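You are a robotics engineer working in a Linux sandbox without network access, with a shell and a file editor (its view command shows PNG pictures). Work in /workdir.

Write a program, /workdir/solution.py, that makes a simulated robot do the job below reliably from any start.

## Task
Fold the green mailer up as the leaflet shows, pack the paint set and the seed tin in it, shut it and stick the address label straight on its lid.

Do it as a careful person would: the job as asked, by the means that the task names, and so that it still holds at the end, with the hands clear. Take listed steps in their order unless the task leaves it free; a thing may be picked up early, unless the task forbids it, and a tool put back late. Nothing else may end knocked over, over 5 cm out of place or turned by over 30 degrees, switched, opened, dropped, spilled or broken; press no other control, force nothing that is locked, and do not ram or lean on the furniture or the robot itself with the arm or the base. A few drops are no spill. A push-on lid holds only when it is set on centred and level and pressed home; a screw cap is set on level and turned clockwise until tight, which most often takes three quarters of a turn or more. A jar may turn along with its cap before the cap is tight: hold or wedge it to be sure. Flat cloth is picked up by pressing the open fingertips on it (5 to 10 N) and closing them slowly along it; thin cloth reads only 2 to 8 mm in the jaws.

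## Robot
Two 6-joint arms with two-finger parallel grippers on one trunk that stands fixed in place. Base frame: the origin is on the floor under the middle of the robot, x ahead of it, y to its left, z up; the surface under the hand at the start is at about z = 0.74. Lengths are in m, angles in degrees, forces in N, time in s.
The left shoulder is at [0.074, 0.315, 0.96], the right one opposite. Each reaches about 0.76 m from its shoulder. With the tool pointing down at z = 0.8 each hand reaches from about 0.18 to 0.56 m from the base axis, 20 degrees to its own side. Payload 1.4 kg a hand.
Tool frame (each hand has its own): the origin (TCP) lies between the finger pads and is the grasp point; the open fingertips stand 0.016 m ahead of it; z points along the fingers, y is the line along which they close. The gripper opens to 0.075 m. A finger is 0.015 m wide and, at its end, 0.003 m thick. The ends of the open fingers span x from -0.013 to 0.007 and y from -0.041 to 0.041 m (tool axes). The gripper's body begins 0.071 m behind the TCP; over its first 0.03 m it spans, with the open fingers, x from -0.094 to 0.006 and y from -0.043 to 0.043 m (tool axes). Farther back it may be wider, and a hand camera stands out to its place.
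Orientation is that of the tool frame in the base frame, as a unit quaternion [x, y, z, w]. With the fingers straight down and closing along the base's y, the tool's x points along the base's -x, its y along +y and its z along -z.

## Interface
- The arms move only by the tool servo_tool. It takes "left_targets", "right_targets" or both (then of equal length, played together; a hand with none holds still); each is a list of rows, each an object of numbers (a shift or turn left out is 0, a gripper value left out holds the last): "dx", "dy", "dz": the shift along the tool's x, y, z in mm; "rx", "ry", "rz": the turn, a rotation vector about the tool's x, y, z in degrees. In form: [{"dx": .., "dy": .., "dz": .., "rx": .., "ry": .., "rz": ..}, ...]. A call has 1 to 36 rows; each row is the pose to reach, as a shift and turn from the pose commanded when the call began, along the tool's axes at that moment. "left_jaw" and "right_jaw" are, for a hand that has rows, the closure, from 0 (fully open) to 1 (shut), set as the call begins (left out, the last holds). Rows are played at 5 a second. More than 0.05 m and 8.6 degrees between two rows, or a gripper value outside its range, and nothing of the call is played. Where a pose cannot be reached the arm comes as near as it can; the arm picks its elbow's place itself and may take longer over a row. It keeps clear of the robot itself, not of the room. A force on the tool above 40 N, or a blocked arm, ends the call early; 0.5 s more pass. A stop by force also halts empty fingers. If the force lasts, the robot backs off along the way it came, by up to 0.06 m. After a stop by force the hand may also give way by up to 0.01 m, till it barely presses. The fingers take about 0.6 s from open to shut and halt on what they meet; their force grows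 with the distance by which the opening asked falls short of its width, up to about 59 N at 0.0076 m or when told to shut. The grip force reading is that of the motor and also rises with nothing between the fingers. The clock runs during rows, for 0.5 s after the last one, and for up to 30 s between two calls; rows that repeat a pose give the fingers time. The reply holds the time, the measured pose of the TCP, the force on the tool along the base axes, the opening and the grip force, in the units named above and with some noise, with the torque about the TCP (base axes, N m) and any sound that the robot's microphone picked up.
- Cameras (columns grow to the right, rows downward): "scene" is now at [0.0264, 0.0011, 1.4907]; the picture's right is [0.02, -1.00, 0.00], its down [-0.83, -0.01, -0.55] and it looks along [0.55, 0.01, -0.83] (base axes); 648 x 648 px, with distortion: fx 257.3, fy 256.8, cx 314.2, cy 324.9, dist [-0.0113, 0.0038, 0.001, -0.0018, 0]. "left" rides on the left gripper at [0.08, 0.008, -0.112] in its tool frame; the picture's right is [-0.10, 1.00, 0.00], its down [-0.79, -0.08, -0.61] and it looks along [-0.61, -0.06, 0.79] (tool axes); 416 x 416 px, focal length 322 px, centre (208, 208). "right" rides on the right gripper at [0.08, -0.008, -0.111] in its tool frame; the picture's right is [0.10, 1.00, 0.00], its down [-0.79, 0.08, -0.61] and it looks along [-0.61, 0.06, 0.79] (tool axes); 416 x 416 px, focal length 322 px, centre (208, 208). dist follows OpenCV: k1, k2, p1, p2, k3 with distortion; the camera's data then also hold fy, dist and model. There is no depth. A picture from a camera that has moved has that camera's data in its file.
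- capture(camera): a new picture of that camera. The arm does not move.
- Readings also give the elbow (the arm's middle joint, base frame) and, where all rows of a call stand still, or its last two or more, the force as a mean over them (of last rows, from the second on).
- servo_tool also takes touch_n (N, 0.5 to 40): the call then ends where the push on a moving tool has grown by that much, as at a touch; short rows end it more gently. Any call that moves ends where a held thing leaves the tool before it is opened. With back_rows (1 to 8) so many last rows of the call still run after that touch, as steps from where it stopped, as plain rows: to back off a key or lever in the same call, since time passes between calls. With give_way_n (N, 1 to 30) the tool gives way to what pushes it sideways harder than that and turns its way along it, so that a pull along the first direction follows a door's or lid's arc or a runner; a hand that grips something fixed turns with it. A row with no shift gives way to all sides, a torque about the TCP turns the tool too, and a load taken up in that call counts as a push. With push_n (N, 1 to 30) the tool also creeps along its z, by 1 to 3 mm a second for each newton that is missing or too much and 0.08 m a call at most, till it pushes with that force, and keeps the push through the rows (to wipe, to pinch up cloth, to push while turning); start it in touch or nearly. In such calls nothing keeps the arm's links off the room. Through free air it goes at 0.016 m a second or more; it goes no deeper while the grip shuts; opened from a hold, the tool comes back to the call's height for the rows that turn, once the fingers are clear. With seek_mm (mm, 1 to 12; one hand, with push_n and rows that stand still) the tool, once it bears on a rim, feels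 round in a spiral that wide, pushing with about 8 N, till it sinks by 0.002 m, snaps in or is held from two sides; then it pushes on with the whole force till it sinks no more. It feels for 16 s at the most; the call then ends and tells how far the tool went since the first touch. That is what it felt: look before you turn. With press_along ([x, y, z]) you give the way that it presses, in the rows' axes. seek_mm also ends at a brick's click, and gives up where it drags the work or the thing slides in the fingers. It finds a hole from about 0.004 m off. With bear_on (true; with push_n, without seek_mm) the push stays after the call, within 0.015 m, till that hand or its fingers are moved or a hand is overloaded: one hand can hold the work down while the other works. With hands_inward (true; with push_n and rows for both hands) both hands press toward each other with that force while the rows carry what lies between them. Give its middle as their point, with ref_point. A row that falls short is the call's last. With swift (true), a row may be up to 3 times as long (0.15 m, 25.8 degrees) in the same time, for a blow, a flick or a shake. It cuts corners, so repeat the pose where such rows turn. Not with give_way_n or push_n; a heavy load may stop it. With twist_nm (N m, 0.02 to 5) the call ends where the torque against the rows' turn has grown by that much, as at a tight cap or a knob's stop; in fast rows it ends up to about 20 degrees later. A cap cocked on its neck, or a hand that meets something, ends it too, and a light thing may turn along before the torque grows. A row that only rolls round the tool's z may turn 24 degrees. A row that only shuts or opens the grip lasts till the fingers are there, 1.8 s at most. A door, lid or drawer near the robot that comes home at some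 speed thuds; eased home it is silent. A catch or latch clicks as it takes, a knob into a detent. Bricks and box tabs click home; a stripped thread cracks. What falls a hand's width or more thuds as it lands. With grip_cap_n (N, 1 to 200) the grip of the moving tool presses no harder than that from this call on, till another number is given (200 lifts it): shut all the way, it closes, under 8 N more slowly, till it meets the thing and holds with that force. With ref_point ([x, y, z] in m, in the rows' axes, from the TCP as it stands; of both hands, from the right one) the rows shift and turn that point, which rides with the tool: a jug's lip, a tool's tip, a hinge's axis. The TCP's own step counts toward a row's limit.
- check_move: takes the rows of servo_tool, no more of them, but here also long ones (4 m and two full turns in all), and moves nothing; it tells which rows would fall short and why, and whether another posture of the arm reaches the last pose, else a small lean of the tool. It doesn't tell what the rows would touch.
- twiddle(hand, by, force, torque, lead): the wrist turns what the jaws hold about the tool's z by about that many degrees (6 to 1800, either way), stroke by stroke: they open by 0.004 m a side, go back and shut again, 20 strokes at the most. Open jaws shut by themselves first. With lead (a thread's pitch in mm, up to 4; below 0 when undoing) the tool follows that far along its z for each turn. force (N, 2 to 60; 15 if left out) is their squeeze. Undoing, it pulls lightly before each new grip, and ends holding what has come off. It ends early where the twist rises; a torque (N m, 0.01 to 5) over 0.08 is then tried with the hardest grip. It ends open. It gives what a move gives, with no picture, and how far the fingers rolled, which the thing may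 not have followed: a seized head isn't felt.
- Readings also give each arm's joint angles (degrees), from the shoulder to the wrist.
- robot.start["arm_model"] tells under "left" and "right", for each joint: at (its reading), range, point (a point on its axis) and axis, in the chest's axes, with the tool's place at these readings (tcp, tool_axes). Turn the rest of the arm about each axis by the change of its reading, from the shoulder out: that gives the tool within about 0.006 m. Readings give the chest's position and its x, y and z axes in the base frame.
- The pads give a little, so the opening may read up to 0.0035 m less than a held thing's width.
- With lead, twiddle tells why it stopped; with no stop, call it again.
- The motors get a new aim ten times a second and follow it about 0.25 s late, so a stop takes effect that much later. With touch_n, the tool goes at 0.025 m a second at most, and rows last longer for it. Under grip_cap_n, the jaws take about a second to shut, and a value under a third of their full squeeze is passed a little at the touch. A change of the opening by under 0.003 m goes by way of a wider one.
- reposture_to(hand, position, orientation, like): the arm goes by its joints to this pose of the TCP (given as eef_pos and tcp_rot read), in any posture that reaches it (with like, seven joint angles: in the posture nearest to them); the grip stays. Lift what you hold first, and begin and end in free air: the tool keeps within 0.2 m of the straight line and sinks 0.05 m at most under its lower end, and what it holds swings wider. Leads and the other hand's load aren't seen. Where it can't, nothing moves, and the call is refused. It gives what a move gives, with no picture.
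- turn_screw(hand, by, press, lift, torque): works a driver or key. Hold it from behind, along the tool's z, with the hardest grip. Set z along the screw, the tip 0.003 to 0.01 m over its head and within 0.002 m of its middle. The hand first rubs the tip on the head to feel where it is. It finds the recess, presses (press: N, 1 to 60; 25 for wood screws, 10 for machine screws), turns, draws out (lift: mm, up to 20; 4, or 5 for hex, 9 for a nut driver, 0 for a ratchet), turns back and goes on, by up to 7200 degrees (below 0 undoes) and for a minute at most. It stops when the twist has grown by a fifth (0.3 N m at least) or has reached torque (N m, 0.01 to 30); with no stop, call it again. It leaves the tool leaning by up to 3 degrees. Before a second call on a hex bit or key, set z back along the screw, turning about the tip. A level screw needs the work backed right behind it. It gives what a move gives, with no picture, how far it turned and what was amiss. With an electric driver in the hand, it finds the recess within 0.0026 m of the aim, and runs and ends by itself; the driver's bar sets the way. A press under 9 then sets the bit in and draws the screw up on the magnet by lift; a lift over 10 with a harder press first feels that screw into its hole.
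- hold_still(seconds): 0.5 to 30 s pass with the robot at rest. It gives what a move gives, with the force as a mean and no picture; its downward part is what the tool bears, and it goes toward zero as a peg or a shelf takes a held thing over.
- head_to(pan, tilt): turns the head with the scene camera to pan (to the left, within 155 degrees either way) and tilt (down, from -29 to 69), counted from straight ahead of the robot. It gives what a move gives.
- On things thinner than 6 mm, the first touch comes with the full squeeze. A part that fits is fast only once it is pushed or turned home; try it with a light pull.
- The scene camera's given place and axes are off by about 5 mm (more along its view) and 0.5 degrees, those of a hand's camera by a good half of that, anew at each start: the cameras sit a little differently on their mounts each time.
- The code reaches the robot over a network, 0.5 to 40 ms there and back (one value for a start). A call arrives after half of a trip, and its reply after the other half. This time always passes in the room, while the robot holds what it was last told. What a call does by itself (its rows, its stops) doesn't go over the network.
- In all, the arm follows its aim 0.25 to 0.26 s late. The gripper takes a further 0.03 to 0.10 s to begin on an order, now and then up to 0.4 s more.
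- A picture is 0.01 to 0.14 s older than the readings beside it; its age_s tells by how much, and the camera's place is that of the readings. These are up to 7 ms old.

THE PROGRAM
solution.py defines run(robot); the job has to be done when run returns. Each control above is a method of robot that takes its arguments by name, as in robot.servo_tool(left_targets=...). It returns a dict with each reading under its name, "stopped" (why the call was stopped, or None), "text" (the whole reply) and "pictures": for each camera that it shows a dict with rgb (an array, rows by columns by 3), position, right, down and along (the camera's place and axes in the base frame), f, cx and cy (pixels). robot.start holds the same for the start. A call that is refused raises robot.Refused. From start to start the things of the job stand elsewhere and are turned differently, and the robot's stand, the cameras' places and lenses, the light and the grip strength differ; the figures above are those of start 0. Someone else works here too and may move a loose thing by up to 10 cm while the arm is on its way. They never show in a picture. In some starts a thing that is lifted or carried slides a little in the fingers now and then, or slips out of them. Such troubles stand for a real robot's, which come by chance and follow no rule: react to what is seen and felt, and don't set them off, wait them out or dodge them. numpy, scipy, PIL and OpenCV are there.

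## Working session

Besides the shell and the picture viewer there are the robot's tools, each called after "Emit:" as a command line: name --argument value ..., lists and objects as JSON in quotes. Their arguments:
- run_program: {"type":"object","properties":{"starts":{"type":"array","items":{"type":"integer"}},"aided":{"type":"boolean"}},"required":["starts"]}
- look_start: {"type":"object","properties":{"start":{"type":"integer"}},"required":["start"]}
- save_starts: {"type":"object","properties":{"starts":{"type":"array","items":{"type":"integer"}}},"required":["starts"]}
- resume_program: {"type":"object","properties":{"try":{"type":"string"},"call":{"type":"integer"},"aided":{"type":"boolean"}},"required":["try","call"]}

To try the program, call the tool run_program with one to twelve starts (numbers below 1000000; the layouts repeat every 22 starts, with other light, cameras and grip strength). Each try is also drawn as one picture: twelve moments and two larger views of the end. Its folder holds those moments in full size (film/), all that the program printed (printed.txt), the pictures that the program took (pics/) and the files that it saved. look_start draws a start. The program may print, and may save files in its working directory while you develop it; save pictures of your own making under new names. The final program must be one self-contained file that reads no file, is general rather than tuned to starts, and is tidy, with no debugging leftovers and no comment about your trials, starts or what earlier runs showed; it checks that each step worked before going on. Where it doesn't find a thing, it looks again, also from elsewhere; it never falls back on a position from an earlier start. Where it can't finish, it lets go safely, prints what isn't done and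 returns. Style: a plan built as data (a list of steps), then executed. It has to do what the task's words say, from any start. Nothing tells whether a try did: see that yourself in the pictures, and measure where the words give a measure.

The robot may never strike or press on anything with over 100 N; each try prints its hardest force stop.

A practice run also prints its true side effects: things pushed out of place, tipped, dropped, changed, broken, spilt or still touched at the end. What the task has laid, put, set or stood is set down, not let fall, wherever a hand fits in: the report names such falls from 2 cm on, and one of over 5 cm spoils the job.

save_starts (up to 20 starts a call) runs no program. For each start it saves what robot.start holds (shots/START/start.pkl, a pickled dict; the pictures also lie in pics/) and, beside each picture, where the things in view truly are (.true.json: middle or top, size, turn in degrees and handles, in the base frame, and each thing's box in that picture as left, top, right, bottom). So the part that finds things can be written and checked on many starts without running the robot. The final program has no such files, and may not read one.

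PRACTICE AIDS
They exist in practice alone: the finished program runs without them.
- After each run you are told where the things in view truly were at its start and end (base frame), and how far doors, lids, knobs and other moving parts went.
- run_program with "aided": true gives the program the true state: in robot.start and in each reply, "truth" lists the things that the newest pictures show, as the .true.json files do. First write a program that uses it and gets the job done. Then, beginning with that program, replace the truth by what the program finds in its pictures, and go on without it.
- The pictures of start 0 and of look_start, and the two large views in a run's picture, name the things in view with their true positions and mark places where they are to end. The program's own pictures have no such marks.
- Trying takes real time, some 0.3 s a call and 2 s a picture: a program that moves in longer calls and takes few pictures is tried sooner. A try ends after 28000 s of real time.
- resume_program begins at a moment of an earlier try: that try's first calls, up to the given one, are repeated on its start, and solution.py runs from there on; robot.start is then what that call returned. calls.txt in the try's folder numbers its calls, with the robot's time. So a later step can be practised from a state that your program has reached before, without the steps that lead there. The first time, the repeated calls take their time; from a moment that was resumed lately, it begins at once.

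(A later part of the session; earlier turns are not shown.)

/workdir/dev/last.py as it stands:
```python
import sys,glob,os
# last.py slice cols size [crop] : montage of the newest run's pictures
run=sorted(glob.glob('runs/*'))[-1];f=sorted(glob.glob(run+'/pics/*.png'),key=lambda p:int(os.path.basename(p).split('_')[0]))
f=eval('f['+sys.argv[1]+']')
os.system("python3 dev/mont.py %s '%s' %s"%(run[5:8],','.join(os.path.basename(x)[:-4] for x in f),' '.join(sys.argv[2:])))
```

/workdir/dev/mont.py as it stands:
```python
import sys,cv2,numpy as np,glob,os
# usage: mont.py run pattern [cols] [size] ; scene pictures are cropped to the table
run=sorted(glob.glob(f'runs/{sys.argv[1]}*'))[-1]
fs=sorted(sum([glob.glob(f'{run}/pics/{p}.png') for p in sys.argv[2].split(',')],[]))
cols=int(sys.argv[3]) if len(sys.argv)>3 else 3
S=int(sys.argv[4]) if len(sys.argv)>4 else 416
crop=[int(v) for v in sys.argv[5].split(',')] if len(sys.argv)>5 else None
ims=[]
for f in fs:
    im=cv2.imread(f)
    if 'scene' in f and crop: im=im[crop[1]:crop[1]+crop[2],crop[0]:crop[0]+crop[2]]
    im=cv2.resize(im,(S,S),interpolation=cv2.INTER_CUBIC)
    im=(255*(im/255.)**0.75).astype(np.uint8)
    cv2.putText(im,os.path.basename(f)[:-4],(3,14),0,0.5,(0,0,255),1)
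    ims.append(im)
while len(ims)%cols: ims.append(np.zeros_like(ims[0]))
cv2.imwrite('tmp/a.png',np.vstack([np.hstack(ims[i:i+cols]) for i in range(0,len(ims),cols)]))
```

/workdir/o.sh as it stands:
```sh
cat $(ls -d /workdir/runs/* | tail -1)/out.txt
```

Emit:
resume_program --try "064_start16" --call 1261 --aided true

```text
start 16: the program ran to its end; ended at 1710 s after 38 calls; force stops 0; side effects: kit label is still touched; picture: runs/066_start16/film.png
truly, at the start (base frame, m): green mailer middle [0.44, 0.021, 0.741], turned -94.0 degrees; paint set middle [0.459, 0.448, 0.758], turned 6.0 degrees; green mailer inside top [0.444, 0.021, 0.743], turned -94.0 degrees; seed tin middle [0.468, 0.358, 0.758], turned 6.0 degrees; address label middle [0.467, -0.293, 0.815], turned -100.0 degrees; green mailer left front ear middle [0.36, 0.141, 0.741], turned to -0.0 degrees (shut 90.0, open 0.0); green mailer left wall top middle [0.45, 0.181, 0.741], turned to 0.0 degrees (shut 90.0, open 0.0); green mailer left inner wall middle [0.452, 0.215, 0.741], turned to 0.0 degrees (shut 90.0, open 0.0); green mailer left outer wall middle [0.447, 0.146, 0.741], turned to -0.0 degrees (shut 90.0, open 0.0); green mailer front wall middle [0.352, 0.026, 0.741], turned to 0.0 degrees (shut 90.0, open 0.0); green mailer left back ear middle [0.533, 0.13, 0.741], turned to 0.0 degrees (shut 90.0, open 0.0); label feeder middle [0.511, -0.301, 0.777], turned -100.0 degrees; gift board middle [0.464, 0.4, 0.744], turned 6.0 degrees; green mailer back wall middle [0.528, 0.016, 0.741], turned to -0.0 degrees (shut 90.0, open 0.0); green mailer right inner wall middle [0.428, -0.173, 0.741], turned to 0.0 degrees (shut 90.0, open 0.0); green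 mailer right front ear middle [0.346, -0.088, 0.741], turned to -0.0 degrees (shut 90.0, open 0.0)
truly, at the end (base frame, m): address label middle [0.471, -0.294, 0.878], turned -100.0 degrees; green mailer left wall top middle [0.427, 0.106, 0.805], turned to 81.7 degrees (shut 90.0, open 0.0); green mailer left outer wall middle [0.428, 0.11, 0.773], turned to 89.6 degrees (shut 90.0, open 0.0); green mailer left inner wall middle [0.427, 0.103, 0.775], turned to 97.6 degrees (shut 90.0, open 0.0); green mailer lid middle [0.42, 0.016, 0.802], turned to 95.4 degrees (shut 90.0, open 0.0); label feeder middle [0.511, -0.301, 0.777], turned -100.0 degrees; green mailer tuck flap middle [0.364, 0.024, 0.772], turned to 83.5 degrees (shut 90.0, open 0.0); green mailer front wall middle [0.356, 0.025, 0.773], turned to 84.1 degrees (shut 90.0, open 0.0); green mailer back wall middle [0.473, 0.009, 0.773], turned to 86.9 degrees (shut 90.0, open 0.0); green mailer right wall top middle [0.403, -0.072, 0.805], turned to 83.8 degrees (shut 90.0, open 0.0); green mailer right lid wing middle [0.409, -0.064, 0.779], turned to 92.8 degrees (shut 90.0, open 0.0); green mailer right inner wall middle [0.403, -0.069, 0.774], turned to 95.5 degrees (shut 90.0, open 0.0); green mailer right outer wall middle [0.402, -0.076, 0.773], turned to 89.5 degrees (shut 90.0, open 0.0); green mailer right back ear middle [0.435, -0.077, 0.773], turned to 89.5 degrees (shut 90.0, open 0.0); gift board middle [0.464, 0.4, 0.744], turned 6.0 degrees; yellow painting shirt middle [0.739, -0.429, 0.772], its own corners (two of the hem, then the upper outer ends) [[0.655, -0.439, 0.742], [0.725, -0.425, 0.741], [0.784, -0.527, 0.741], [0.679, -0.355, 0.741]], the middle of its top edge [0.826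, -0.456, 0.742], 21% lying open
truly, parts that move: green mailer left front ear turns from 90 (shut) to 0 (open) degrees: -0 at the start, -0 to 89.5 on the way, 89.5 at the end; green mailer left wall top turns from 90 (shut) to 0 (open) degrees: 0 at the start, 0 to 81.7 on the way, 81.7 at the end; green mailer left inner wall turns from 90 (shut) to 0 (open) degrees: 0 at the start, 0 to 97.6 on the way, 97.6 at the end; green mailer left outer wall turns from 90 (shut) to 0 (open) degrees: -0 at the start, -0 to 89.6 on the way, 89.6 at the end; green mailer front wall turns from 90 (shut) to 0 (open) degrees: 0 at the start, 0 to 84.1 on the way, 84.1 at the end; green mailer left back ear turns from 90 (shut) to 0 (open) degrees: 0 at the start, 0 to 0 on the way, 0 at the end; green mailer back wall turns from 90 (shut) to 0 (open) degrees: -0 at the start, -0 to 86.9 on the way, 86.9 at the end; green mailer right inner wall turns from 90 (shut) to 0 (open) degrees: 0 at the start, 0 to 95.5 on the way, 95.5 at the end
```

```bash
cd /workdir && sh o.sh && python3 dev/last.py -14: 4 330
```

```text
1693 #1270 before r[299,31,88] e[0,0,0] F[0.3,1.0,-0.7] w36 F=84 B=87 lid=95 tuck=84 Lfe=90 Lo=90 Lt=82 Li=98 Rfe=90 Rbe=90 Ro=90 Rt=84 Ri=96 Rw=93
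      {'centre': [0.467, -0.293, 0.815], 'size': [0.05, 0.076, 0.0], 'yaw': -100.0, 'tilt': 0, 'foot_top_z': [0.815, 0.816]}
1695 #1274 astride r[301,66,76] e[0,0,-1] F[-0.3,0.4,0.7] w36 
      {'centre': [0.467, -0.293, 0.815], 'size': [0.05, 0.076, 0.0], 'yaw': -100.0, 'tilt': 0, 'foot_top_z': [0.815, 0.816]}
1697 #1278 pinched r[300,68,83] e[-1,2,7] F[0.3,1.0,-2.5] w0 
      {'centre': [0.468, -0.294, 0.82], 'size': [0.05, 0.076, 0.0], 'yaw': -100.0, 'tilt': 0, 'foot_top_z': [0.815, 0.826]}
1698 #1282 up14 r[302,66,87] e[1,0,1] F[-0.1,0.5,-0.4] w0 
      {'centre': [0.466, -0.295, 0.822], 'size': [0.05, 0.076, 0.0], 'yaw': -100.0, 'tilt': 5, 'foot_top_z': [0.815, 0.829]}
1700 #1286 up26 r[301,68,99] e[0,0,0] F[-0.1,0.3,-0.1] w0 
      {'centre': [0.467, -0.294, 0.828], 'size': [0.05, 0.076, 0.0], 'yaw': -100.0, 'tilt': 18, 'foot_top_z': [0.815, 0.84]}
1701 #1290 up45 r[301,72,117] e[-1,0,0] F[-0.0,0.4,0.2] w0 
      {'centre': [0.469, -0.295, 0.84], 'size': [0.05, 0.076, 0.0], 'yaw': -100.0, 'tilt': 30, 'foot_top_z': [0.821, 0.859]}
1704 #1294 up80 r[301,73,154] e[0,1,2] F[-0.1,0.2,0.1] w0 
      {'centre': [0.47, -0.294, 0.878], 'size': [0.05, 0.076, 0.0], 'yaw': -100.0, 'tilt': 30, 'foot_top_z': [0.859, 0.896]}
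1704 #1294 == peeled 
[('main', 1630), ('travel', 825), ('play', 728)] Trouble('right hand would fall short: row 19, 20, 21, 22, 23 (row 19: the arm would meet the other arm; short by 0.008 m and 0.0 degrees; no clear posture reaches the last pose from here; it does with the tool turned by [9.0, 9.0, 8.0] degrees about the base axes)')
```

View /workdir/tmp/a.png

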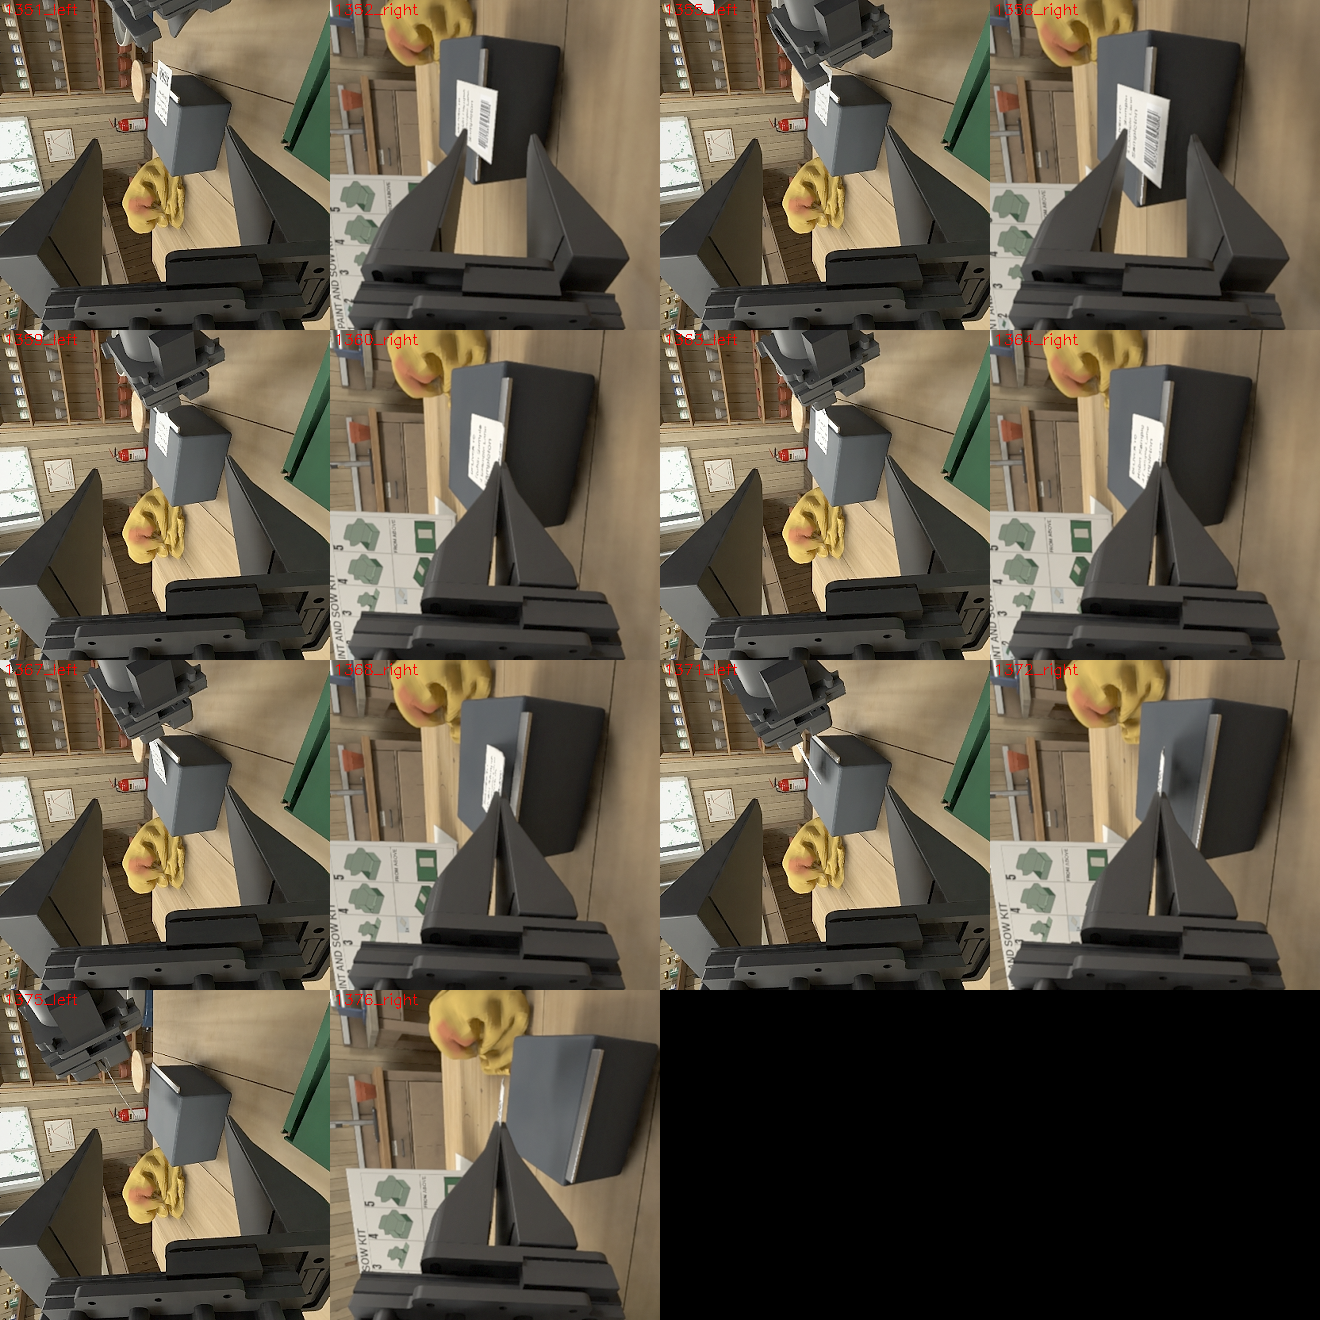

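```bash
cd /workdir && wc -l src/*.py dev/*.py && cat src/a_base.py
```

```text
   300 src/a_base.py
   285 src/b_sight.py
   248 src/d_cell.py
    49 src/e_survey.py
   199 src/f_touch.py
   236 src/g_fold.py
    57 src/h_pack.py
    98 src/i_shut.py
     8 dev/build.py
    10 dev/cam.py
    26 dev/common.py
    23 dev/e1.py
    13 dev/e2.py
    21 dev/e3.py
    24 dev/e4.py
    22 dev/e5.py
    32 dev/e6.py
    18 dev/e7.py
    22 dev/e8.py
    35 dev/e9.py
    12 dev/ed.py
    10 dev/f1.py
     9 dev/f10.py
     9 dev/f11.py
    13 dev/f12.py
     6 dev/f13.py
    20 dev/f14.py
    21 dev/f2.py
    14 dev/f3.py
    28 dev/f4.py
    22 dev/f5.py
    19 dev/f6.py
    11 dev/f7.py
    11 dev/f8.py
     7 dev/f9.py
    25 dev/fake.py
    40 dev/flat.py
    44 dev/flat2.py
    39 dev/g7.py
     5 dev/hist.py
     5 dev/last.py
    80 dev/lib0.py
   139 dev/lib1.py
    93 dev/model.py
    17 dev/mont.py
    17 dev/reach.py
     4 dev/st.py
    23 dev/t1.py
    13 dev/t10.py
    16 dev/t11.py
    29 dev/t2.py
    26 dev/t3.py
    15 dev/t4.py
     9 dev/t5.py
    38 dev/t6.py
    32 dev/t7.py
    13 dev/t8.py
     9 dev/t9.py
    26 dev/vis.py
   110 dev/wrap.py
    53 dev/x16.py
  2858 total
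"""Folds the green mailer, packs the paint set and the seed tin, shuts the lid and labels it.

Lengths are in m and poses are 4 x 4 matrices in the base frame, unless a name or a comment says
otherwise. Places on the mailer are in mm: x to its right, y towards its lid, z up from the table.
"""
import re
from collections import namedtuple
from contextlib import suppress
from functools import cached_property, partial

import cv2
import numpy as np
from scipy.ndimage import map_coordinates
from scipy.spatial.transform import Rotation

TABLE = 0.74
HANDS = ('left', 'right')
OTHER = {'left': 'right', 'right': 'left'}
SIDE = {'left': -1, 'right': 1}          # along the mailer's x
MM = 0.001
RANDOM = np.random.default_rng(0)


class Trouble(Exception):
    """A step did not go as planned."""


# ------------------------------------------------------------------------------------- geometry

def unit(v):
    v = np.asarray(v, float)
    return v / np.maximum(np.linalg.norm(v, axis=-1, keepdims=True), 1e-12)


def cos_sin(degrees):
    return np.cos(np.radians(degrees)), np.sin(np.radians(degrees))


def wrap(degrees, period=360):
    return (degrees + period / 2) % period - period / 2


def shift(*xyz):
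    xyz = np.asarray(xyz[0] if len(xyz) == 1 else xyz, float)
    pose = np.tile(np.eye(4), xyz.shape[:-1] + (1, 1))
    pose[..., :3, 3] = xyz
    return pose


def turn(axis, degrees):
    i, j = {'x': (1, 2), 'y': (2, 0), 'z': (0, 1)}[axis]
    c, s = cos_sin(degrees)
    pose = np.tile(np.eye(4), np.shape(c) + (1, 1))
    pose[..., i, i], pose[..., i, j], pose[..., j, i], pose[..., j, j] = c, -s, s, c
    return pose


def rigid(move, rotation_vector):
    pose = shift(move)
    pose[:3, :3] = cv2.Rodrigues(np.radians(np.asarray(rotation_vector, float)))[0]
    return pose


def rotation_vector(pose):
    return Rotation.from_matrix(pose[..., :3, :3]).as_rotvec(degrees=True)


def inverse(pose):
    return np.linalg.inv(pose)


def apply(pose, points):
    points = np.asarray(points, float)
    if points.ndim == 1:
        return pose[..., :3, :3] @ points + pose[..., :3, 3]
    return points @ np.swapaxes(pose[..., :3, :3], -1, -2) + pose[..., None, :3, 3]


def between(a, b, share, pivot=(0, 0, 0)):
    """Poses on the way from a to b, with the pivot (given in their frame) on a straight line."""
    share = np.asarray(share, float)[:, None]
    poses = shift(apply(a, pivot) * (1 - share) + apply(b, pivot) * share)
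    poses[:, :3, :3] = a[:3, :3] @ Rotation.from_rotvec(
        share * rotation_vector(inverse(a) @ b), degrees=True).as_matrix()
    return poses @ shift(-np.asarray(pivot, float))


def yaw_of(pose):
    return np.degrees(np.arctan2(pose[1, 0], pose[0, 0]))


class Block(namedtuple('Block', 'pose size')):
    def distance(self, points):
        beyond = np.abs(apply(inverse(self.pose), points)) - np.asarray(self.size) / 2
        return np.linalg.norm(np.maximum(beyond, 0), axis=-1) + np.minimum(beyond.max(-1), 0)


# ----------------------------------------------------------------------------------------- arms

class Arm:
    """Kinematics and shape of one arm. Joint angles are in degrees and alike for both arms.

    `error` holds what the motors' readings miss: 6 joint offsets, the shift (mm) and tilt of the
    arm's foot, the shift (mm) and turn of the hand's camera, and 4 joints' sag per N m."""

    AXES = (2, 1, 1, 1, 0, 2)
    LOW = np.array([-140, -80, 22, -85, -85, -114])
    HIGH = np.array([140, 112, 170, 85, 85, 114])
    STIFFNESS = np.radians([80, 80, 80, 10, 10, 10])        # N m a degree, of the motors
    GIVE = np.array([0.15, 0.06, 0.07, 0.5, 0.6, 0.5])      # degrees an N m, beyond the motors
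    FRICTION = np.array([0.13, 0.38, 0.22, 0.15, 0.12, 0.15])   # degrees by which a joint lags
    SPREAD = np.array([2.5] * 6 + [10, 10, 5, 0.7, 0.7] + [2.5] * 3 + [0.5] * 3 + [0.1, 0.1, 0.3, 0.3])
    # Balls (x, y, z, radius in mm, tool frame) that fill one shut finger and the gripper's body.
    FINGER = np.array([(0, 1.5, 12, 3), (-3, 2, 3, 5), (-8, 2.5, -9, 7), (-14, 4, -24, 10),
                       (-8, 6, -46, 8), (-30, 6, -42, 11), (-52, 6, -52, 10)])
    BODY = np.array([(x, y, -82, 14) for x in (-6, -82) for y in (-32, -11, 11, 32)] +
                    [(-44, -18, -85, 27), (-44, 18, -85, 27), (-44, 0, -125, 34), (15, 0, -121, 9),
                     (40, 0, -121, 9), (62, 0, -121, 10), (87, 0, -121, 23), (-44, 0, -170, 38),
                     (-88, 0, -112, 20), (-78, 0, -60, 17)])

    def __init__(self, hand):
        self.foot = shift(0.06, -0.3 * SIDE[hand], 0.96)
        self.error = np.zeros(len(self.SPREAD))
        self.load = []                   # balls that fill what the hand carries

    def links(self, q):
        q = np.moveaxis(np.asarray(q, float), -1, 0)
        frames = [self.foot @ turn('z', q[0])]
        frames.append(frames[-1] @ shift(0.02, 0, 0) @ turn('y', q[1]))
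        frames.append(frames[-1] @ shift(0, 0, 0.264) @ turn('y', q[2]))
        frames.append(frames[-1] @ shift(-0.06, 0, 0.245) @ turn('y', q[3]))
        frames.append(frames[-1] @ shift(0, 0, 0.074) @ turn('x', q[4]))
        frames.append(frames[-1] @ turn('z', q[5]))
        frames.append(frames[-1] @ shift(0.044, 0, 0.1663))
        return frames

    def read_pose(self, q):
        return self.links(q)[-1]

    def read_joints(self, pose):
        """Joint angles at which the motors read this pose; NaN where it is too far away."""
        wrist = apply(pose, (-0.044, 0, -0.1663)) - self.foot[:3, 3]
        swing = np.degrees(np.arctan2(wrist[..., 1], wrist[..., 0]))
        m = turn('z', -swing) @ pose
        pitch = np.arctan2(m[..., 0, 2], m[..., 2, 2]) % (2 * np.pi)
        out = np.hypot(wrist[..., 0], wrist[..., 1]) - 0.02 - 0.074 * np.sin(pitch)
        up = wrist[..., 2] - 0.074 * np.cos(pitch)
        upper, fore = 0.264, np.hypot(0.06, 0.245)
        with np.errstate(invalid='ignore'):
            bend = np.arccos((out ** 2 + up ** 2 - upper ** 2 - fore ** 2) / (2 * upper * fore))
        shoulder = np.arctan2(out, up) - np.arctan2(fore * np.sin(bend), upper + fore * np.cos(bend))
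        elbow = bend + np.arctan2(0.06, 0.245)
        rest = (shoulder, elbow, pitch - shoulder - elbow, -np.arcsin(np.clip(m[..., 1, 2], -1, 1)),
                np.arctan2(m[..., 1, 0], m[..., 1, 1]))
        return np.stack([swing] + [np.degrees(a) for a in rest], -1)

    @staticmethod
    def levers(frames, point):
        """Torque on each joint for a unit force at the point: (..., 6, 3)."""
        return np.stack([np.cross(f[..., :3, axis], point - f[..., :3, 3])
                         for f, axis in zip(frames, Arm.AXES)], -2)

    def joint_error(self, q, error):
        frames = self.links(q)
        weight = -self.levers(frames, apply(frames[5], (0, 0, 0.04)))[..., 2] * [0, 22, 18, 11, 9, 0]
        return error[:6] + weight * (self.GIVE + np.r_[0, error[17:21], 0])

    def foot_error(self, error):
        return self.foot @ rigid(error[6:9] * MM, [*error[9:11], 0]) @ inverse(self.foot)

    def pose(self, q, error=None):
        """Where the tool truly is when the motors read q."""
        error = self.error if error is None else error
        return self.foot_error(error) @ self.read_pose(q + self.joint_error(q, error))

    def joints(self, pose):
        q = self.read_joints(inverse(self.foot_error(self.error)) @ pose)
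        return q - self.joint_error(q, self.error)

    def slack(self, q):
        """Degrees to the nearest end of a joint's range."""
        return np.nan_to_num(np.minimum(q - self.LOW, self.HIGH - q).min(-1), nan=-90)

    def lead(self, q, force):
        """How far the command must lie beyond q for the fingertips to push with this force."""
        frames = self.links(q)
        torque = (self.levers(frames, apply(frames[-1], (0, 0, 0.012))) * np.asarray(force)[..., None, :]).sum(-1)
        return torque * (1 / self.STIFFNESS + self.GIVE)

    def push(self, q, command):
        """The force with which the fingertips push, from how far the joints trail their command."""
        frames = self.links(q)
        weight = 1 / np.array([0.4, 0.6, 0.6, 0.07, 0.07, 0.07])
        levers = self.levers(frames, apply(frames[-1], (0, 0, 0.012)))
        return np.linalg.lstsq(levers * weight[:, None], (command - q) * self.STIFFNESS * weight, rcond=None)[0]

    def haste(self, q, step):
        """The force that the motors would read if their aim jumped by this step."""
        frames = self.links(q)
        axes = [frame[:3, axis] for frame, axis in zip(frames, self.AXES)]
        return np.linalg.norm(np.linalg.solve(np.c_[self.levers(frames, frames[-1][:3, 3]), axes],
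                                              step * self.STIFFNESS)[:3])

    def balls(self, q, opening):
        """Centres and radii of balls that fill the arm: fingers in pairs from their tips, then the rest."""
        frames = self.links(q + self.joint_error(q, self.error))
        finger = self.FINGER + [0, opening / 2, 0, 0]
        hand = np.vstack([np.stack([finger, finger * [1, -1, 1, 1]], 1).reshape(-1, 4), self.BODY, *self.load]) * MM
        wrist = np.array([(-0.072, 0, 0.075, 0.042), (-0.05, 0, 0.03, 0.036), (0, 0, 0, 0.048)])
        fore = np.array([(-0.06, 0, z, 0.038) for z in (0.2, 0.15, 0.1, 0.05)] + [(0, 0, 0, 0.055)])
        parts = ((frames[6], hand), (frames[3], wrist), (frames[2], fore))
        foot = self.foot_error(self.error)
        return (np.concatenate([apply(foot @ f, b[:, :3]) for f, b in parts], -2),
                np.concatenate([b[:, 3] for _, b in parts]))


# --------------------------------------------------------------------------------------- mailer

CARD = 2.8
Panel = namedtuple('Panel', 'parent hinge outline sides')


def make_panels():
    """Each panel's parent, hinge frame (x along the crease, y into the panel) and flat outline."""
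    def both(half):
        return half + [(-x, y) for x, y in half[::-1]]

    ear = [(90, 58.7), (137, 58.7), (142.2, 63), (142.2, 102.5), (118, 115.7), (90, 117.4)]
    wing = [(82, 122), (100, 127.5), (113, 136.7), (126, 151.5), (136, 169.5), (136, 204), (82, 223)]
    rows = [('base', None, 0, 0, 0, both([(93.1, -56.5), (93.1, 56.5)])),
            ('front wall', 'base', 0, -56.5, 180, both([(90, -119.5), (90, -56.5)])),
            ('back wall', 'base', 0, 56.5, 0, both([(90, 56.5), (90, 119.6)])),
            ('lid', 'back wall', 0, 119.6, 0, both([(82, 119.6), (82, 229)])),
            ('tuck flap', 'lid', 0, 229, 0, both([(77, 229), (77, 268), (71, 280), (59, 285.3)]))]
    for side, s in SIDE.items():
        for name, parent, x, y, outline in (
                ('front ear', 'front wall', 90, -88, [(x, -y) for x, y in ear]),
                ('back ear', 'back wall', 90, 88, ear),
                ('outer wall', 'base', 93.1, 0, [(93.1, -57.7), (156.4, -57.7), (156.4, 57.7), (93.1, 57.7)]),
                ('wall top', side + ' outer wall', 156.4, 0, [(156.4, -53.4), (163, -53.3), (163, 53.3), (156.4, 53.4)]),
                ('inner wall', side + ' wall top', 163, 0, [(163, -53.3), (225.6, -51.3), (225.6, 51.3), (163, 53.3)]),
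                ('lid wing', 'lid', 82, 187, wing)):
            rows.append((f'{side} {name}', parent, s * x, y, -90 * s, [(s * x, y) for x, y in outline]))
    panels = {}
    for name, parent, x, y, heading, outline in rows:
        hinge = shift(x * MM, y * MM, CARD / 2 * MM) @ turn('z', heading)
        corners = apply(inverse(hinge), np.c_[outline, np.full(len(outline), CARD / 2)] * MM)
        if cv2.contourArea(corners[:, :2].astype(np.float32), True) < 0:
            corners = corners[::-1]
        normals = np.cross(unit(np.roll(corners, -1, 0) - corners), (0, 0, 1))
        panels[name] = Panel(parent, hinge, corners, np.resize(np.c_[normals, (corners * normals).sum(1)], (8, 4)))
    return panels


PANELS = make_panels()
STEP_TO = {name: inverse(PANELS[p.parent].hinge) @ p.hinge for name, p in PANELS.items() if p.parent}


class Mailer(dict):
    """The mailer's state: 'x', 'y' (mm, base frame), 'yaw', each crease's angle by its panel, and
    'rear', the angle by which its base stands up from the front crease."""

    def __missing__(self, key):
        return 0.0

    def changed(self, changes):
        return Mailer({**self, **changes})

    @property
    def pose(self):
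        return shift(self['x'] * MM, self['y'] * MM, TABLE) @ turn('z', self['yaw'])

    def at(self, *xyz):
        """The mailer's frame, moved to a place given in mm."""
        return self.pose @ shift(np.array(xyz, float) * MM)

    def frames(self):
        """Each panel's frame: x along its crease, y towards its far edge, z out of its inner face."""
        pivot = PANELS['front wall'].hinge
        frames = {'base': self.pose @ pivot @ turn('x', -self['rear']) @ inverse(pivot) @ PANELS['base'].hinge}
        for (name, step), fold in zip(STEP_TO.items(), turn('x', [self[name] for name in STEP_TO])):
            frames[name] = frames[PANELS[name].parent] @ step @ fold
        return frames

    def stack(self):
        return np.array(list(self.frames().values()))

    def distance(self, points, skip=()):
        nearest = np.full(points.shape[:-1], np.inf)
        for name, frame in self.frames().items():
            if name not in skip:
                local = apply(inverse(frame), points)
                nearest = np.minimum(nearest, np.hypot(np.maximum(outside(name, local), 0), local[..., 2]))
        return nearest - CARD / 2 * MM


def outside(name, local):
    """How far points, given in a panel's frame, lie beyond its outline."""
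    sides = PANELS[name].sides
    return (local @ sides[:, :3].T - sides[:, 3]).max(-1)
```

```bash
cd /workdir && cat src/b_sight.py
```

```text
# ---------------------------------------------------------------------------------------- sight

def grown(mask, pixels):
    disc = cv2.getStructuringElement(cv2.MORPH_ELLIPSE, (2 * abs(pixels) + 1,) * 2)
    return (cv2.dilate if pixels > 0 else cv2.erode)(mask.astype(np.uint8), disc) > 0


def blurred(image, pixels):
    return cv2.GaussianBlur(image.astype(np.float32), (0, 0), pixels)


def sample(image, pixels, beyond=0):
    return map_coordinates(image, [pixels[..., 1], pixels[..., 0]], order=1, cval=beyond, output=float)


def given_pose(picture):
    pose = shift(picture['position'])
    pose[:3, :3] = Rotation.from_matrix(
        np.column_stack([picture['right'], picture['down'], picture['along']])).as_matrix()
    return pose


class View:
    """A picture, the best known pose of its camera, and which of its pixels show green card or an arm."""

    def __init__(self, picture, pose, balls=()):
        self.lens, self.pose = picture, pose
        self.rgb = blurred(picture['rgb'], 0.7)
        self.shape = self.rgb.shape[:2]
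        red, green, blue = np.moveaxis(self.rgb, -1, 0)
        total = red + green + blue + 40
        self.tint, self.light = green - red, green
        self.green = (self.tint > 0.055 * total) & (green - blue > 0.015 * total)
        near_arm = np.zeros(self.shape, np.uint8)
        for centres, radii in balls:
            depths = apply(inverse(pose), centres)[:, 2]
            for pixel, radius, depth in zip(self.project(centres), radii, depths):
                if depth > 0.04 and np.abs(pixel).max() < 2000:
                    cv2.circle(near_arm, tuple(map(int, pixel)), int((radius + 0.022) / depth * picture['f']), 1, -1)
        warm = red - blue > 0.06 * total
        self.hidden = grown(grown((near_arm > 0) & ~self.green & ~(warm & (red > 75)), -2), 4).astype(np.float32)
        self.body = blurred(grown(grown(self.green, 3), -3), 2)

    @cached_property
    def edges(self):
        """For eight directions, how clear an edge of the card (0 to 1) lies near each pixel."""
        slopes = [np.gradient(self.tint) / (np.abs(blurred(self.tint, 2)) + 25), np.gradient(1.3 * np.log(self.light + 20))]
        maps = []
        for c, s in zip(*cos_sin(np.arange(8) * 22.5)):
            clear = np.max([np.abs(c * dx + s * dy) - np.abs(c * dy - s * dx) for dy, dx in slopes], 0)
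            clear = np.clip(clear / 0.12 - 0.15, 0, 1) * grown(self.green, 2)
            maps.append(blurred(cv2.dilate(clear, np.ones((3, 3))), 1.2))
        return np.array(maps)

    @cached_property
    def votes(self):
        """For each pixel, 1 for card, -1 against it, 0 where an arm hides it."""
        return (2 * self.body - 1) * (1 - self.hidden)

    def project(self, points, pose=None):
        local = apply(inverse(self.pose if pose is None else pose), points)
        x, y = np.moveaxis(np.clip(local[..., :2] / np.maximum(local[..., 2:], 1e-3), -50, 50), -1, 0)
        if 'dist' in self.lens:
            k1, k2, p1, p2, k3 = self.lens['dist']
            r = np.minimum(x * x + y * y, 4)
            gain = 1 + r * (k1 + r * (k2 + r * k3))
            x, y = (x * gain + 2 * p1 * x * y + p2 * (r + 2 * x * x),
                    y * gain + 2 * p2 * x * y + p1 * (r + 2 * y * y))
        f = self.lens['f']
        return np.stack([f * x + self.lens['cx'], self.lens.get('fy', f) * y + self.lens['cy']], -1)


def make_rims():
    """Points along all panels' outlines: the panel's number, the place and outward normal in its
    frame, and the panel across the crease there (-1 at a cut edge)."""
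    names, flat, rows = list(PANELS), Mailer().frames(), []
    for number, (name, panel) in enumerate(PANELS.items()):
        kin = [n for n in names if n == panel.parent or PANELS[n].parent == name]
        for a, b in zip(panel.outline, np.roll(panel.outline, -1, 0)):
            count = int(np.linalg.norm(b - a) / (5 * MM))
            normal = np.cross(unit(b - a), (0, 0, 1))
            for point in a + np.outer((np.arange(count) + 0.5) / max(count, 1), b - a):
                beyond = apply(flat[name], point + normal * 0.5 * MM)
                across = [names.index(n) for n in kin if outside(n, apply(inverse(flat[n]), beyond)) < 0]
                x, y = abs(beyond[0]) / MM, beyond[1] / MM
                if not (x < 14 and y < -115) and not (x > 225 and 16 < abs(y) < 43):    # notch and tabs
                    rows.append((number, point, normal, across[0] if across else -1))
    return [np.array(column) for column in zip(*rows)]


RIM_PANEL, RIM_POINT, RIM_NORMAL, RIM_ACROSS = make_rims()
SIDES = np.array([panel.sides for panel in PANELS.values()], np.float32)
CORNERS = np.array([np.vstack([panel.outline] + [panel.outline[-1]] * (8 - len(panel.outline))) for panel in PANELS.values()])


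def placed(frames, panels, local):
    return np.einsum('nij,nj->ni', frames[panels, :3, :3], local) + frames[panels, :3, 3]


def visible_rims(view, frames, every=1):
    """The rims that should show in a view: panel, place in it, pixel, outward direction in the
    picture, and whether more of the mailer lies behind."""
    eye, into = view.pose[:3, 3], inverse(frames)
    eyes = apply(into, eye)
    facing = np.sign(eyes[:, 2])
    chosen = np.flatnonzero(((RIM_ACROSS < 0) | (facing[RIM_PANEL] != facing[RIM_ACROSS]))
                            & (np.arange(len(RIM_PANEL)) % every == 0))
    panels, normals = RIM_PANEL[chosen], RIM_NORMAL[chosen]
    local = RIM_POINT[chosen] + np.outer(facing[panels], (0, 0, CARD / 2 * MM))
    points, past = placed(frames, panels, local), placed(frames, panels, local + 3 * MM * normals)

    def crossings(ends):
        ways = into[:, :3, :3] @ (ends - eye).T
        share = -eyes[:, 2:] / (ways[:, 2] + 1e-12)
        beyond = (SIDES[..., :3] @ (eyes[..., None] + ways * share[:, None]).astype(np.float32) - SIDES[..., 3:]).max(1)
        return share * ((beyond < 1.5 * MM) & (np.arange(len(frames))[:, None] != panels))

    share = crossings(points)
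    covered, backed = ((share > 0) & (share < 1)).any(0), (crossings(past) > 0.98).any(0)
    slant = np.abs((unit(eye - points) * frames[panels, :3, 2]).sum(1))
    pixels, ahead, aside = view.project([points, placed(frames, panels, local + np.cross((0, 0, MM), normals)), past])
    outward = unit((ahead - pixels)[:, ::-1] * (1, -1))
    outward *= np.sign(((aside - pixels) * outward).sum(1))[:, None]
    keep = ~covered & (slant > 0.03) & (sample(view.hidden, pixels, 1) < 0.1) & ((points - eye) @ view.pose[:3, 2] > 0.03)
    return panels[keep], local[keep], pixels[keep], outward[keep], backed[keep]


def edge_strengths(view, pixels, outward, backed, reach):
    """How much the picture looks like a panel's rim, at offsets along each outward direction."""
    coarse = reach > 10
    offsets = np.arange(-reach - 2, reach + 2.1, 1.0 if coarse else 0.5)
    line = pixels[:, None] + offsets[:, None] * outward[:, None]
    step = outward[:, None] * (2 if coarse else 0.8)
    if coarse:
        aside = step[..., ::-1] * (1, -1)
        strength = (sample(view.body, line - step) - sample(view.body, line + step)
                    - 1.5 * np.abs(sample(view.body, line - aside) - sample(view.body, line + aside)))
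        strength *= ~backed[:, None]
    else:
        inner, outer = sample(view.tint, line - step), sample(view.tint, line + step)
        strength = np.minimum((inner - outer) / (np.abs(inner) + 25), 1)
        inner, outer = sample(view.light, line - step), sample(view.light, line + step)
        shade = 1.5 * np.abs(inner - outer) / (np.maximum(inner, outer) + 20)
        green = view.green.astype(np.float32)
        strength = np.maximum(strength, np.minimum(shade, 0.5) * backed[:, None] * sample(green, line + 2 * step))
        strength *= sample(green, line - 2 * step)
    return offsets, np.maximum(strength, 0) * (sample(view.hidden, line + 2 * step, 1) < 0.1)


def find_rims(view, frames, reach):
    """Rims found within `reach` pixels of where they should be: panel, place, pixel found, direction."""
    panels, local, pixels, outward, backed = visible_rims(view, frames)
    offsets, strength = edge_strengths(view, pixels, outward, backed, reach)
    best = offsets[(strength * np.exp(-0.5 * (offsets / reach) ** 2)).argmax(1)]
    peak = strength ** 2 * (np.abs(offsets - best[:, None]) <= 1.5)
    offset = (peak * offsets).sum(1) / (peak.sum(1) + 1e-9)
    found = peak.max(1) > 0.15 ** 2
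    return panels[found], local[found], (pixels + offset[:, None] * outward)[found], outward[found]


def fit_rims(views, model, spread, reaches, start=None):
    """Finds the numbers for which model(numbers) = (camera poses, mailer) best matches the views.
    Gives them and how many rim points of each view agree."""
    spread = np.asarray(spread, float)
    numbers = np.zeros(len(spread)) if start is None else np.array(start, float)

    def state(values):
        poses, mailer = model(values)
        return poses, mailer.stack()

    def misses(values):
        poses, frames = state(values)
        return [((view.project(placed(frames, panels, local), pose) - pixels) * outward).sum(1)
                for view, pose, (panels, local, pixels, outward) in zip(views, poses, rims)]

    for reach in reaches:
        poses, frames = state(numbers)
        for view, pose in zip(views, poses):
            view.pose = pose
        rims = [find_rims(view, frames, reach) for view in views]
        miss = np.concatenate(misses(numbers))
        slope = np.array([np.concatenate(misses(numbers + nudge)) - miss for nudge in np.diag(spread / 1000)]).T * 1000
        change, noise = np.zeros(len(spread)), max(reach / 5, 0.6)
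        for tolerance in noise * np.array([6, 3, 2, 1, 1, 1]):
            weight = 0.15 / noise ** 2 / (1 + ((miss + slope @ change) / tolerance) ** 2)
            change = -np.linalg.solve((slope.T * weight) @ slope + np.eye(len(spread)),
                                      (slope.T * weight) @ miss + numbers / spread)
        numbers = numbers + change * spread
    for view, pose in zip(views, state(numbers)[0]):
        view.pose = pose
    return numbers, np.array([(np.abs(miss) < 2).sum() for miss in misses(numbers)])


def likeness(views, mailer, edges=True):
    """How well the mailer's outline and rims match the views, in cm of rim or cm2 of card."""
    frames, total = mailer.stack(), 0
    for view in views:
        filled = np.zeros(view.shape, np.uint8)
        for corners in np.round(view.project(apply(frames, CORNERS)) * 8).astype(np.int32):
            cv2.fillConvexPoly(filled, corners, 1, shift=3)
        pixel = np.linalg.norm(view.pose[:3, 3] - frames[0, :3, 3]) / view.lens['f'] * 100
        total += cv2.mean(view.votes, filled)[0] * cv2.countNonZero(filled) * pixel ** 2
        if edges:
            _, _, pixels, outward, _ = visible_rims(view, frames, 2)
            direction = np.round(np.degrees(np.arctan2(outward[:, 1], outward[:, 0])) / 22.5).astype(int) % 8
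            columns, rows = np.round(pixels).astype(int).T
            total += (view.edges[direction, rows, columns] - 0.35).sum()
    return total


def fit_mailer(views, expected, creases):
    """The mailer's place and the angles of these creases as the views show them."""
    keys, given = ['x', 'y', 'yaw', *creases], [view.pose for view in views]

    def slid(mailer):
        best = likeness(views, mailer, False)
        for step in (32, 16, 8, 4, 2):
            last = None
            while last is not mailer:
                last = mailer
                for key, size in (('x', 1), ('x', -1), ('y', 1), ('y', -1), ('yaw', 0.4), ('yaw', -0.4)):
                    tried = mailer.changed({key: mailer[key] + size * step})
                    if (score := likeness(views, tried, False)) > best + 0.5:
                        best, mailer = score, tried
        return mailer

    def swung(mailer, name):
        def score(angle):
            return likeness(views, mailer.changed({name: angle})) - 0.02 * abs(angle - expected[name])

        angle = max([mailer[name], *range(0, 181 if 'inner' in name else 121, 8)], key=score)
        return mailer.changed({name: max(angle + np.arange(-4, 5, 2), key=score)})

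    def refined(mailer):
        def model(numbers):
            errors = numbers[len(keys):].reshape(-1, 2, 3)
            return ([pose @ rigid(move * MM, rotation) for pose, (move, rotation) in zip(given, errors)],
                    mailer.changed({key: mailer[key] + n for key, n in zip(keys, numbers)}))

        spread = [20, 20, 10] + [10] * len(creases)
        for view in views:
            spread += [0.2] * 3 + [0.02] * 3 if view.joints is None else [2] * 3 + [0.5] * 3
        return model(fit_rims(views, model, spread, (6, 4, 3, 2))[0])[1]

    mailer = expected
    for _ in range(3):
        before, mailer = mailer, slid(mailer)
        for name in creases:
            mailer = swung(mailer, name)
        mailer = refined(mailer)
        if max(abs(mailer[key] - before[key]) for key in keys) < 6:
            break
    return mailer


class Map:
    """A view laid flat on a level plane, in cells of 2 mm: rows along x, columns along y."""

    CELL, CORNER, SHAPE = 2 * MM, np.array([0.1, -0.75]), (480, 780)

    def __init__(self, view, height):
        self.xy = np.moveaxis(np.indices(self.SHAPE), 0, -1) * self.CELL + self.CORNER
        self.pixels = view.project(np.dstack([self.xy, np.full(self.SHAPE, height)])).astype(np.float32)

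    def of(self, image):
        return cv2.remap(image.astype(np.float32), self.pixels, None, cv2.INTER_LINEAR)


def find_blank(view):
    """The flat mailer's place, and the share of its outline that is green."""
    green = cv2.resize(Map(view, TABLE).of(view.green), None, fx=0.5, fy=0.5, interpolation=cv2.INTER_AREA)
    cell, half, best = 2 * Map.CELL, 80, (-1, None)
    green = cv2.copyMakeBorder(green, *[half] * 4, cv2.BORDER_CONSTANT)
    for yaw in range(-180, 180, 3):
        stencil = np.zeros((2 * half + 1,) * 2, np.float32)
        for name, frame in Mailer(yaw=yaw).frames().items():
            corners = apply(frame, PANELS[name].outline)[:, 1::-1] / cell + half
            cv2.fillConvexPoly(stencil, np.round(corners * 8).astype(np.int32), 1, shift=3)
        _, share, _, (column, row) = cv2.minMaxLoc(cv2.matchTemplate(green, stencil / stencil.sum(), cv2.TM_CCORR))
        if share > best[0]:
            x, y = (Map.CORNER + np.array([row, column]) * cell) / MM
            best = share, Mailer(x=x, y=y, yaw=yaw)
    return best[::-1]
```

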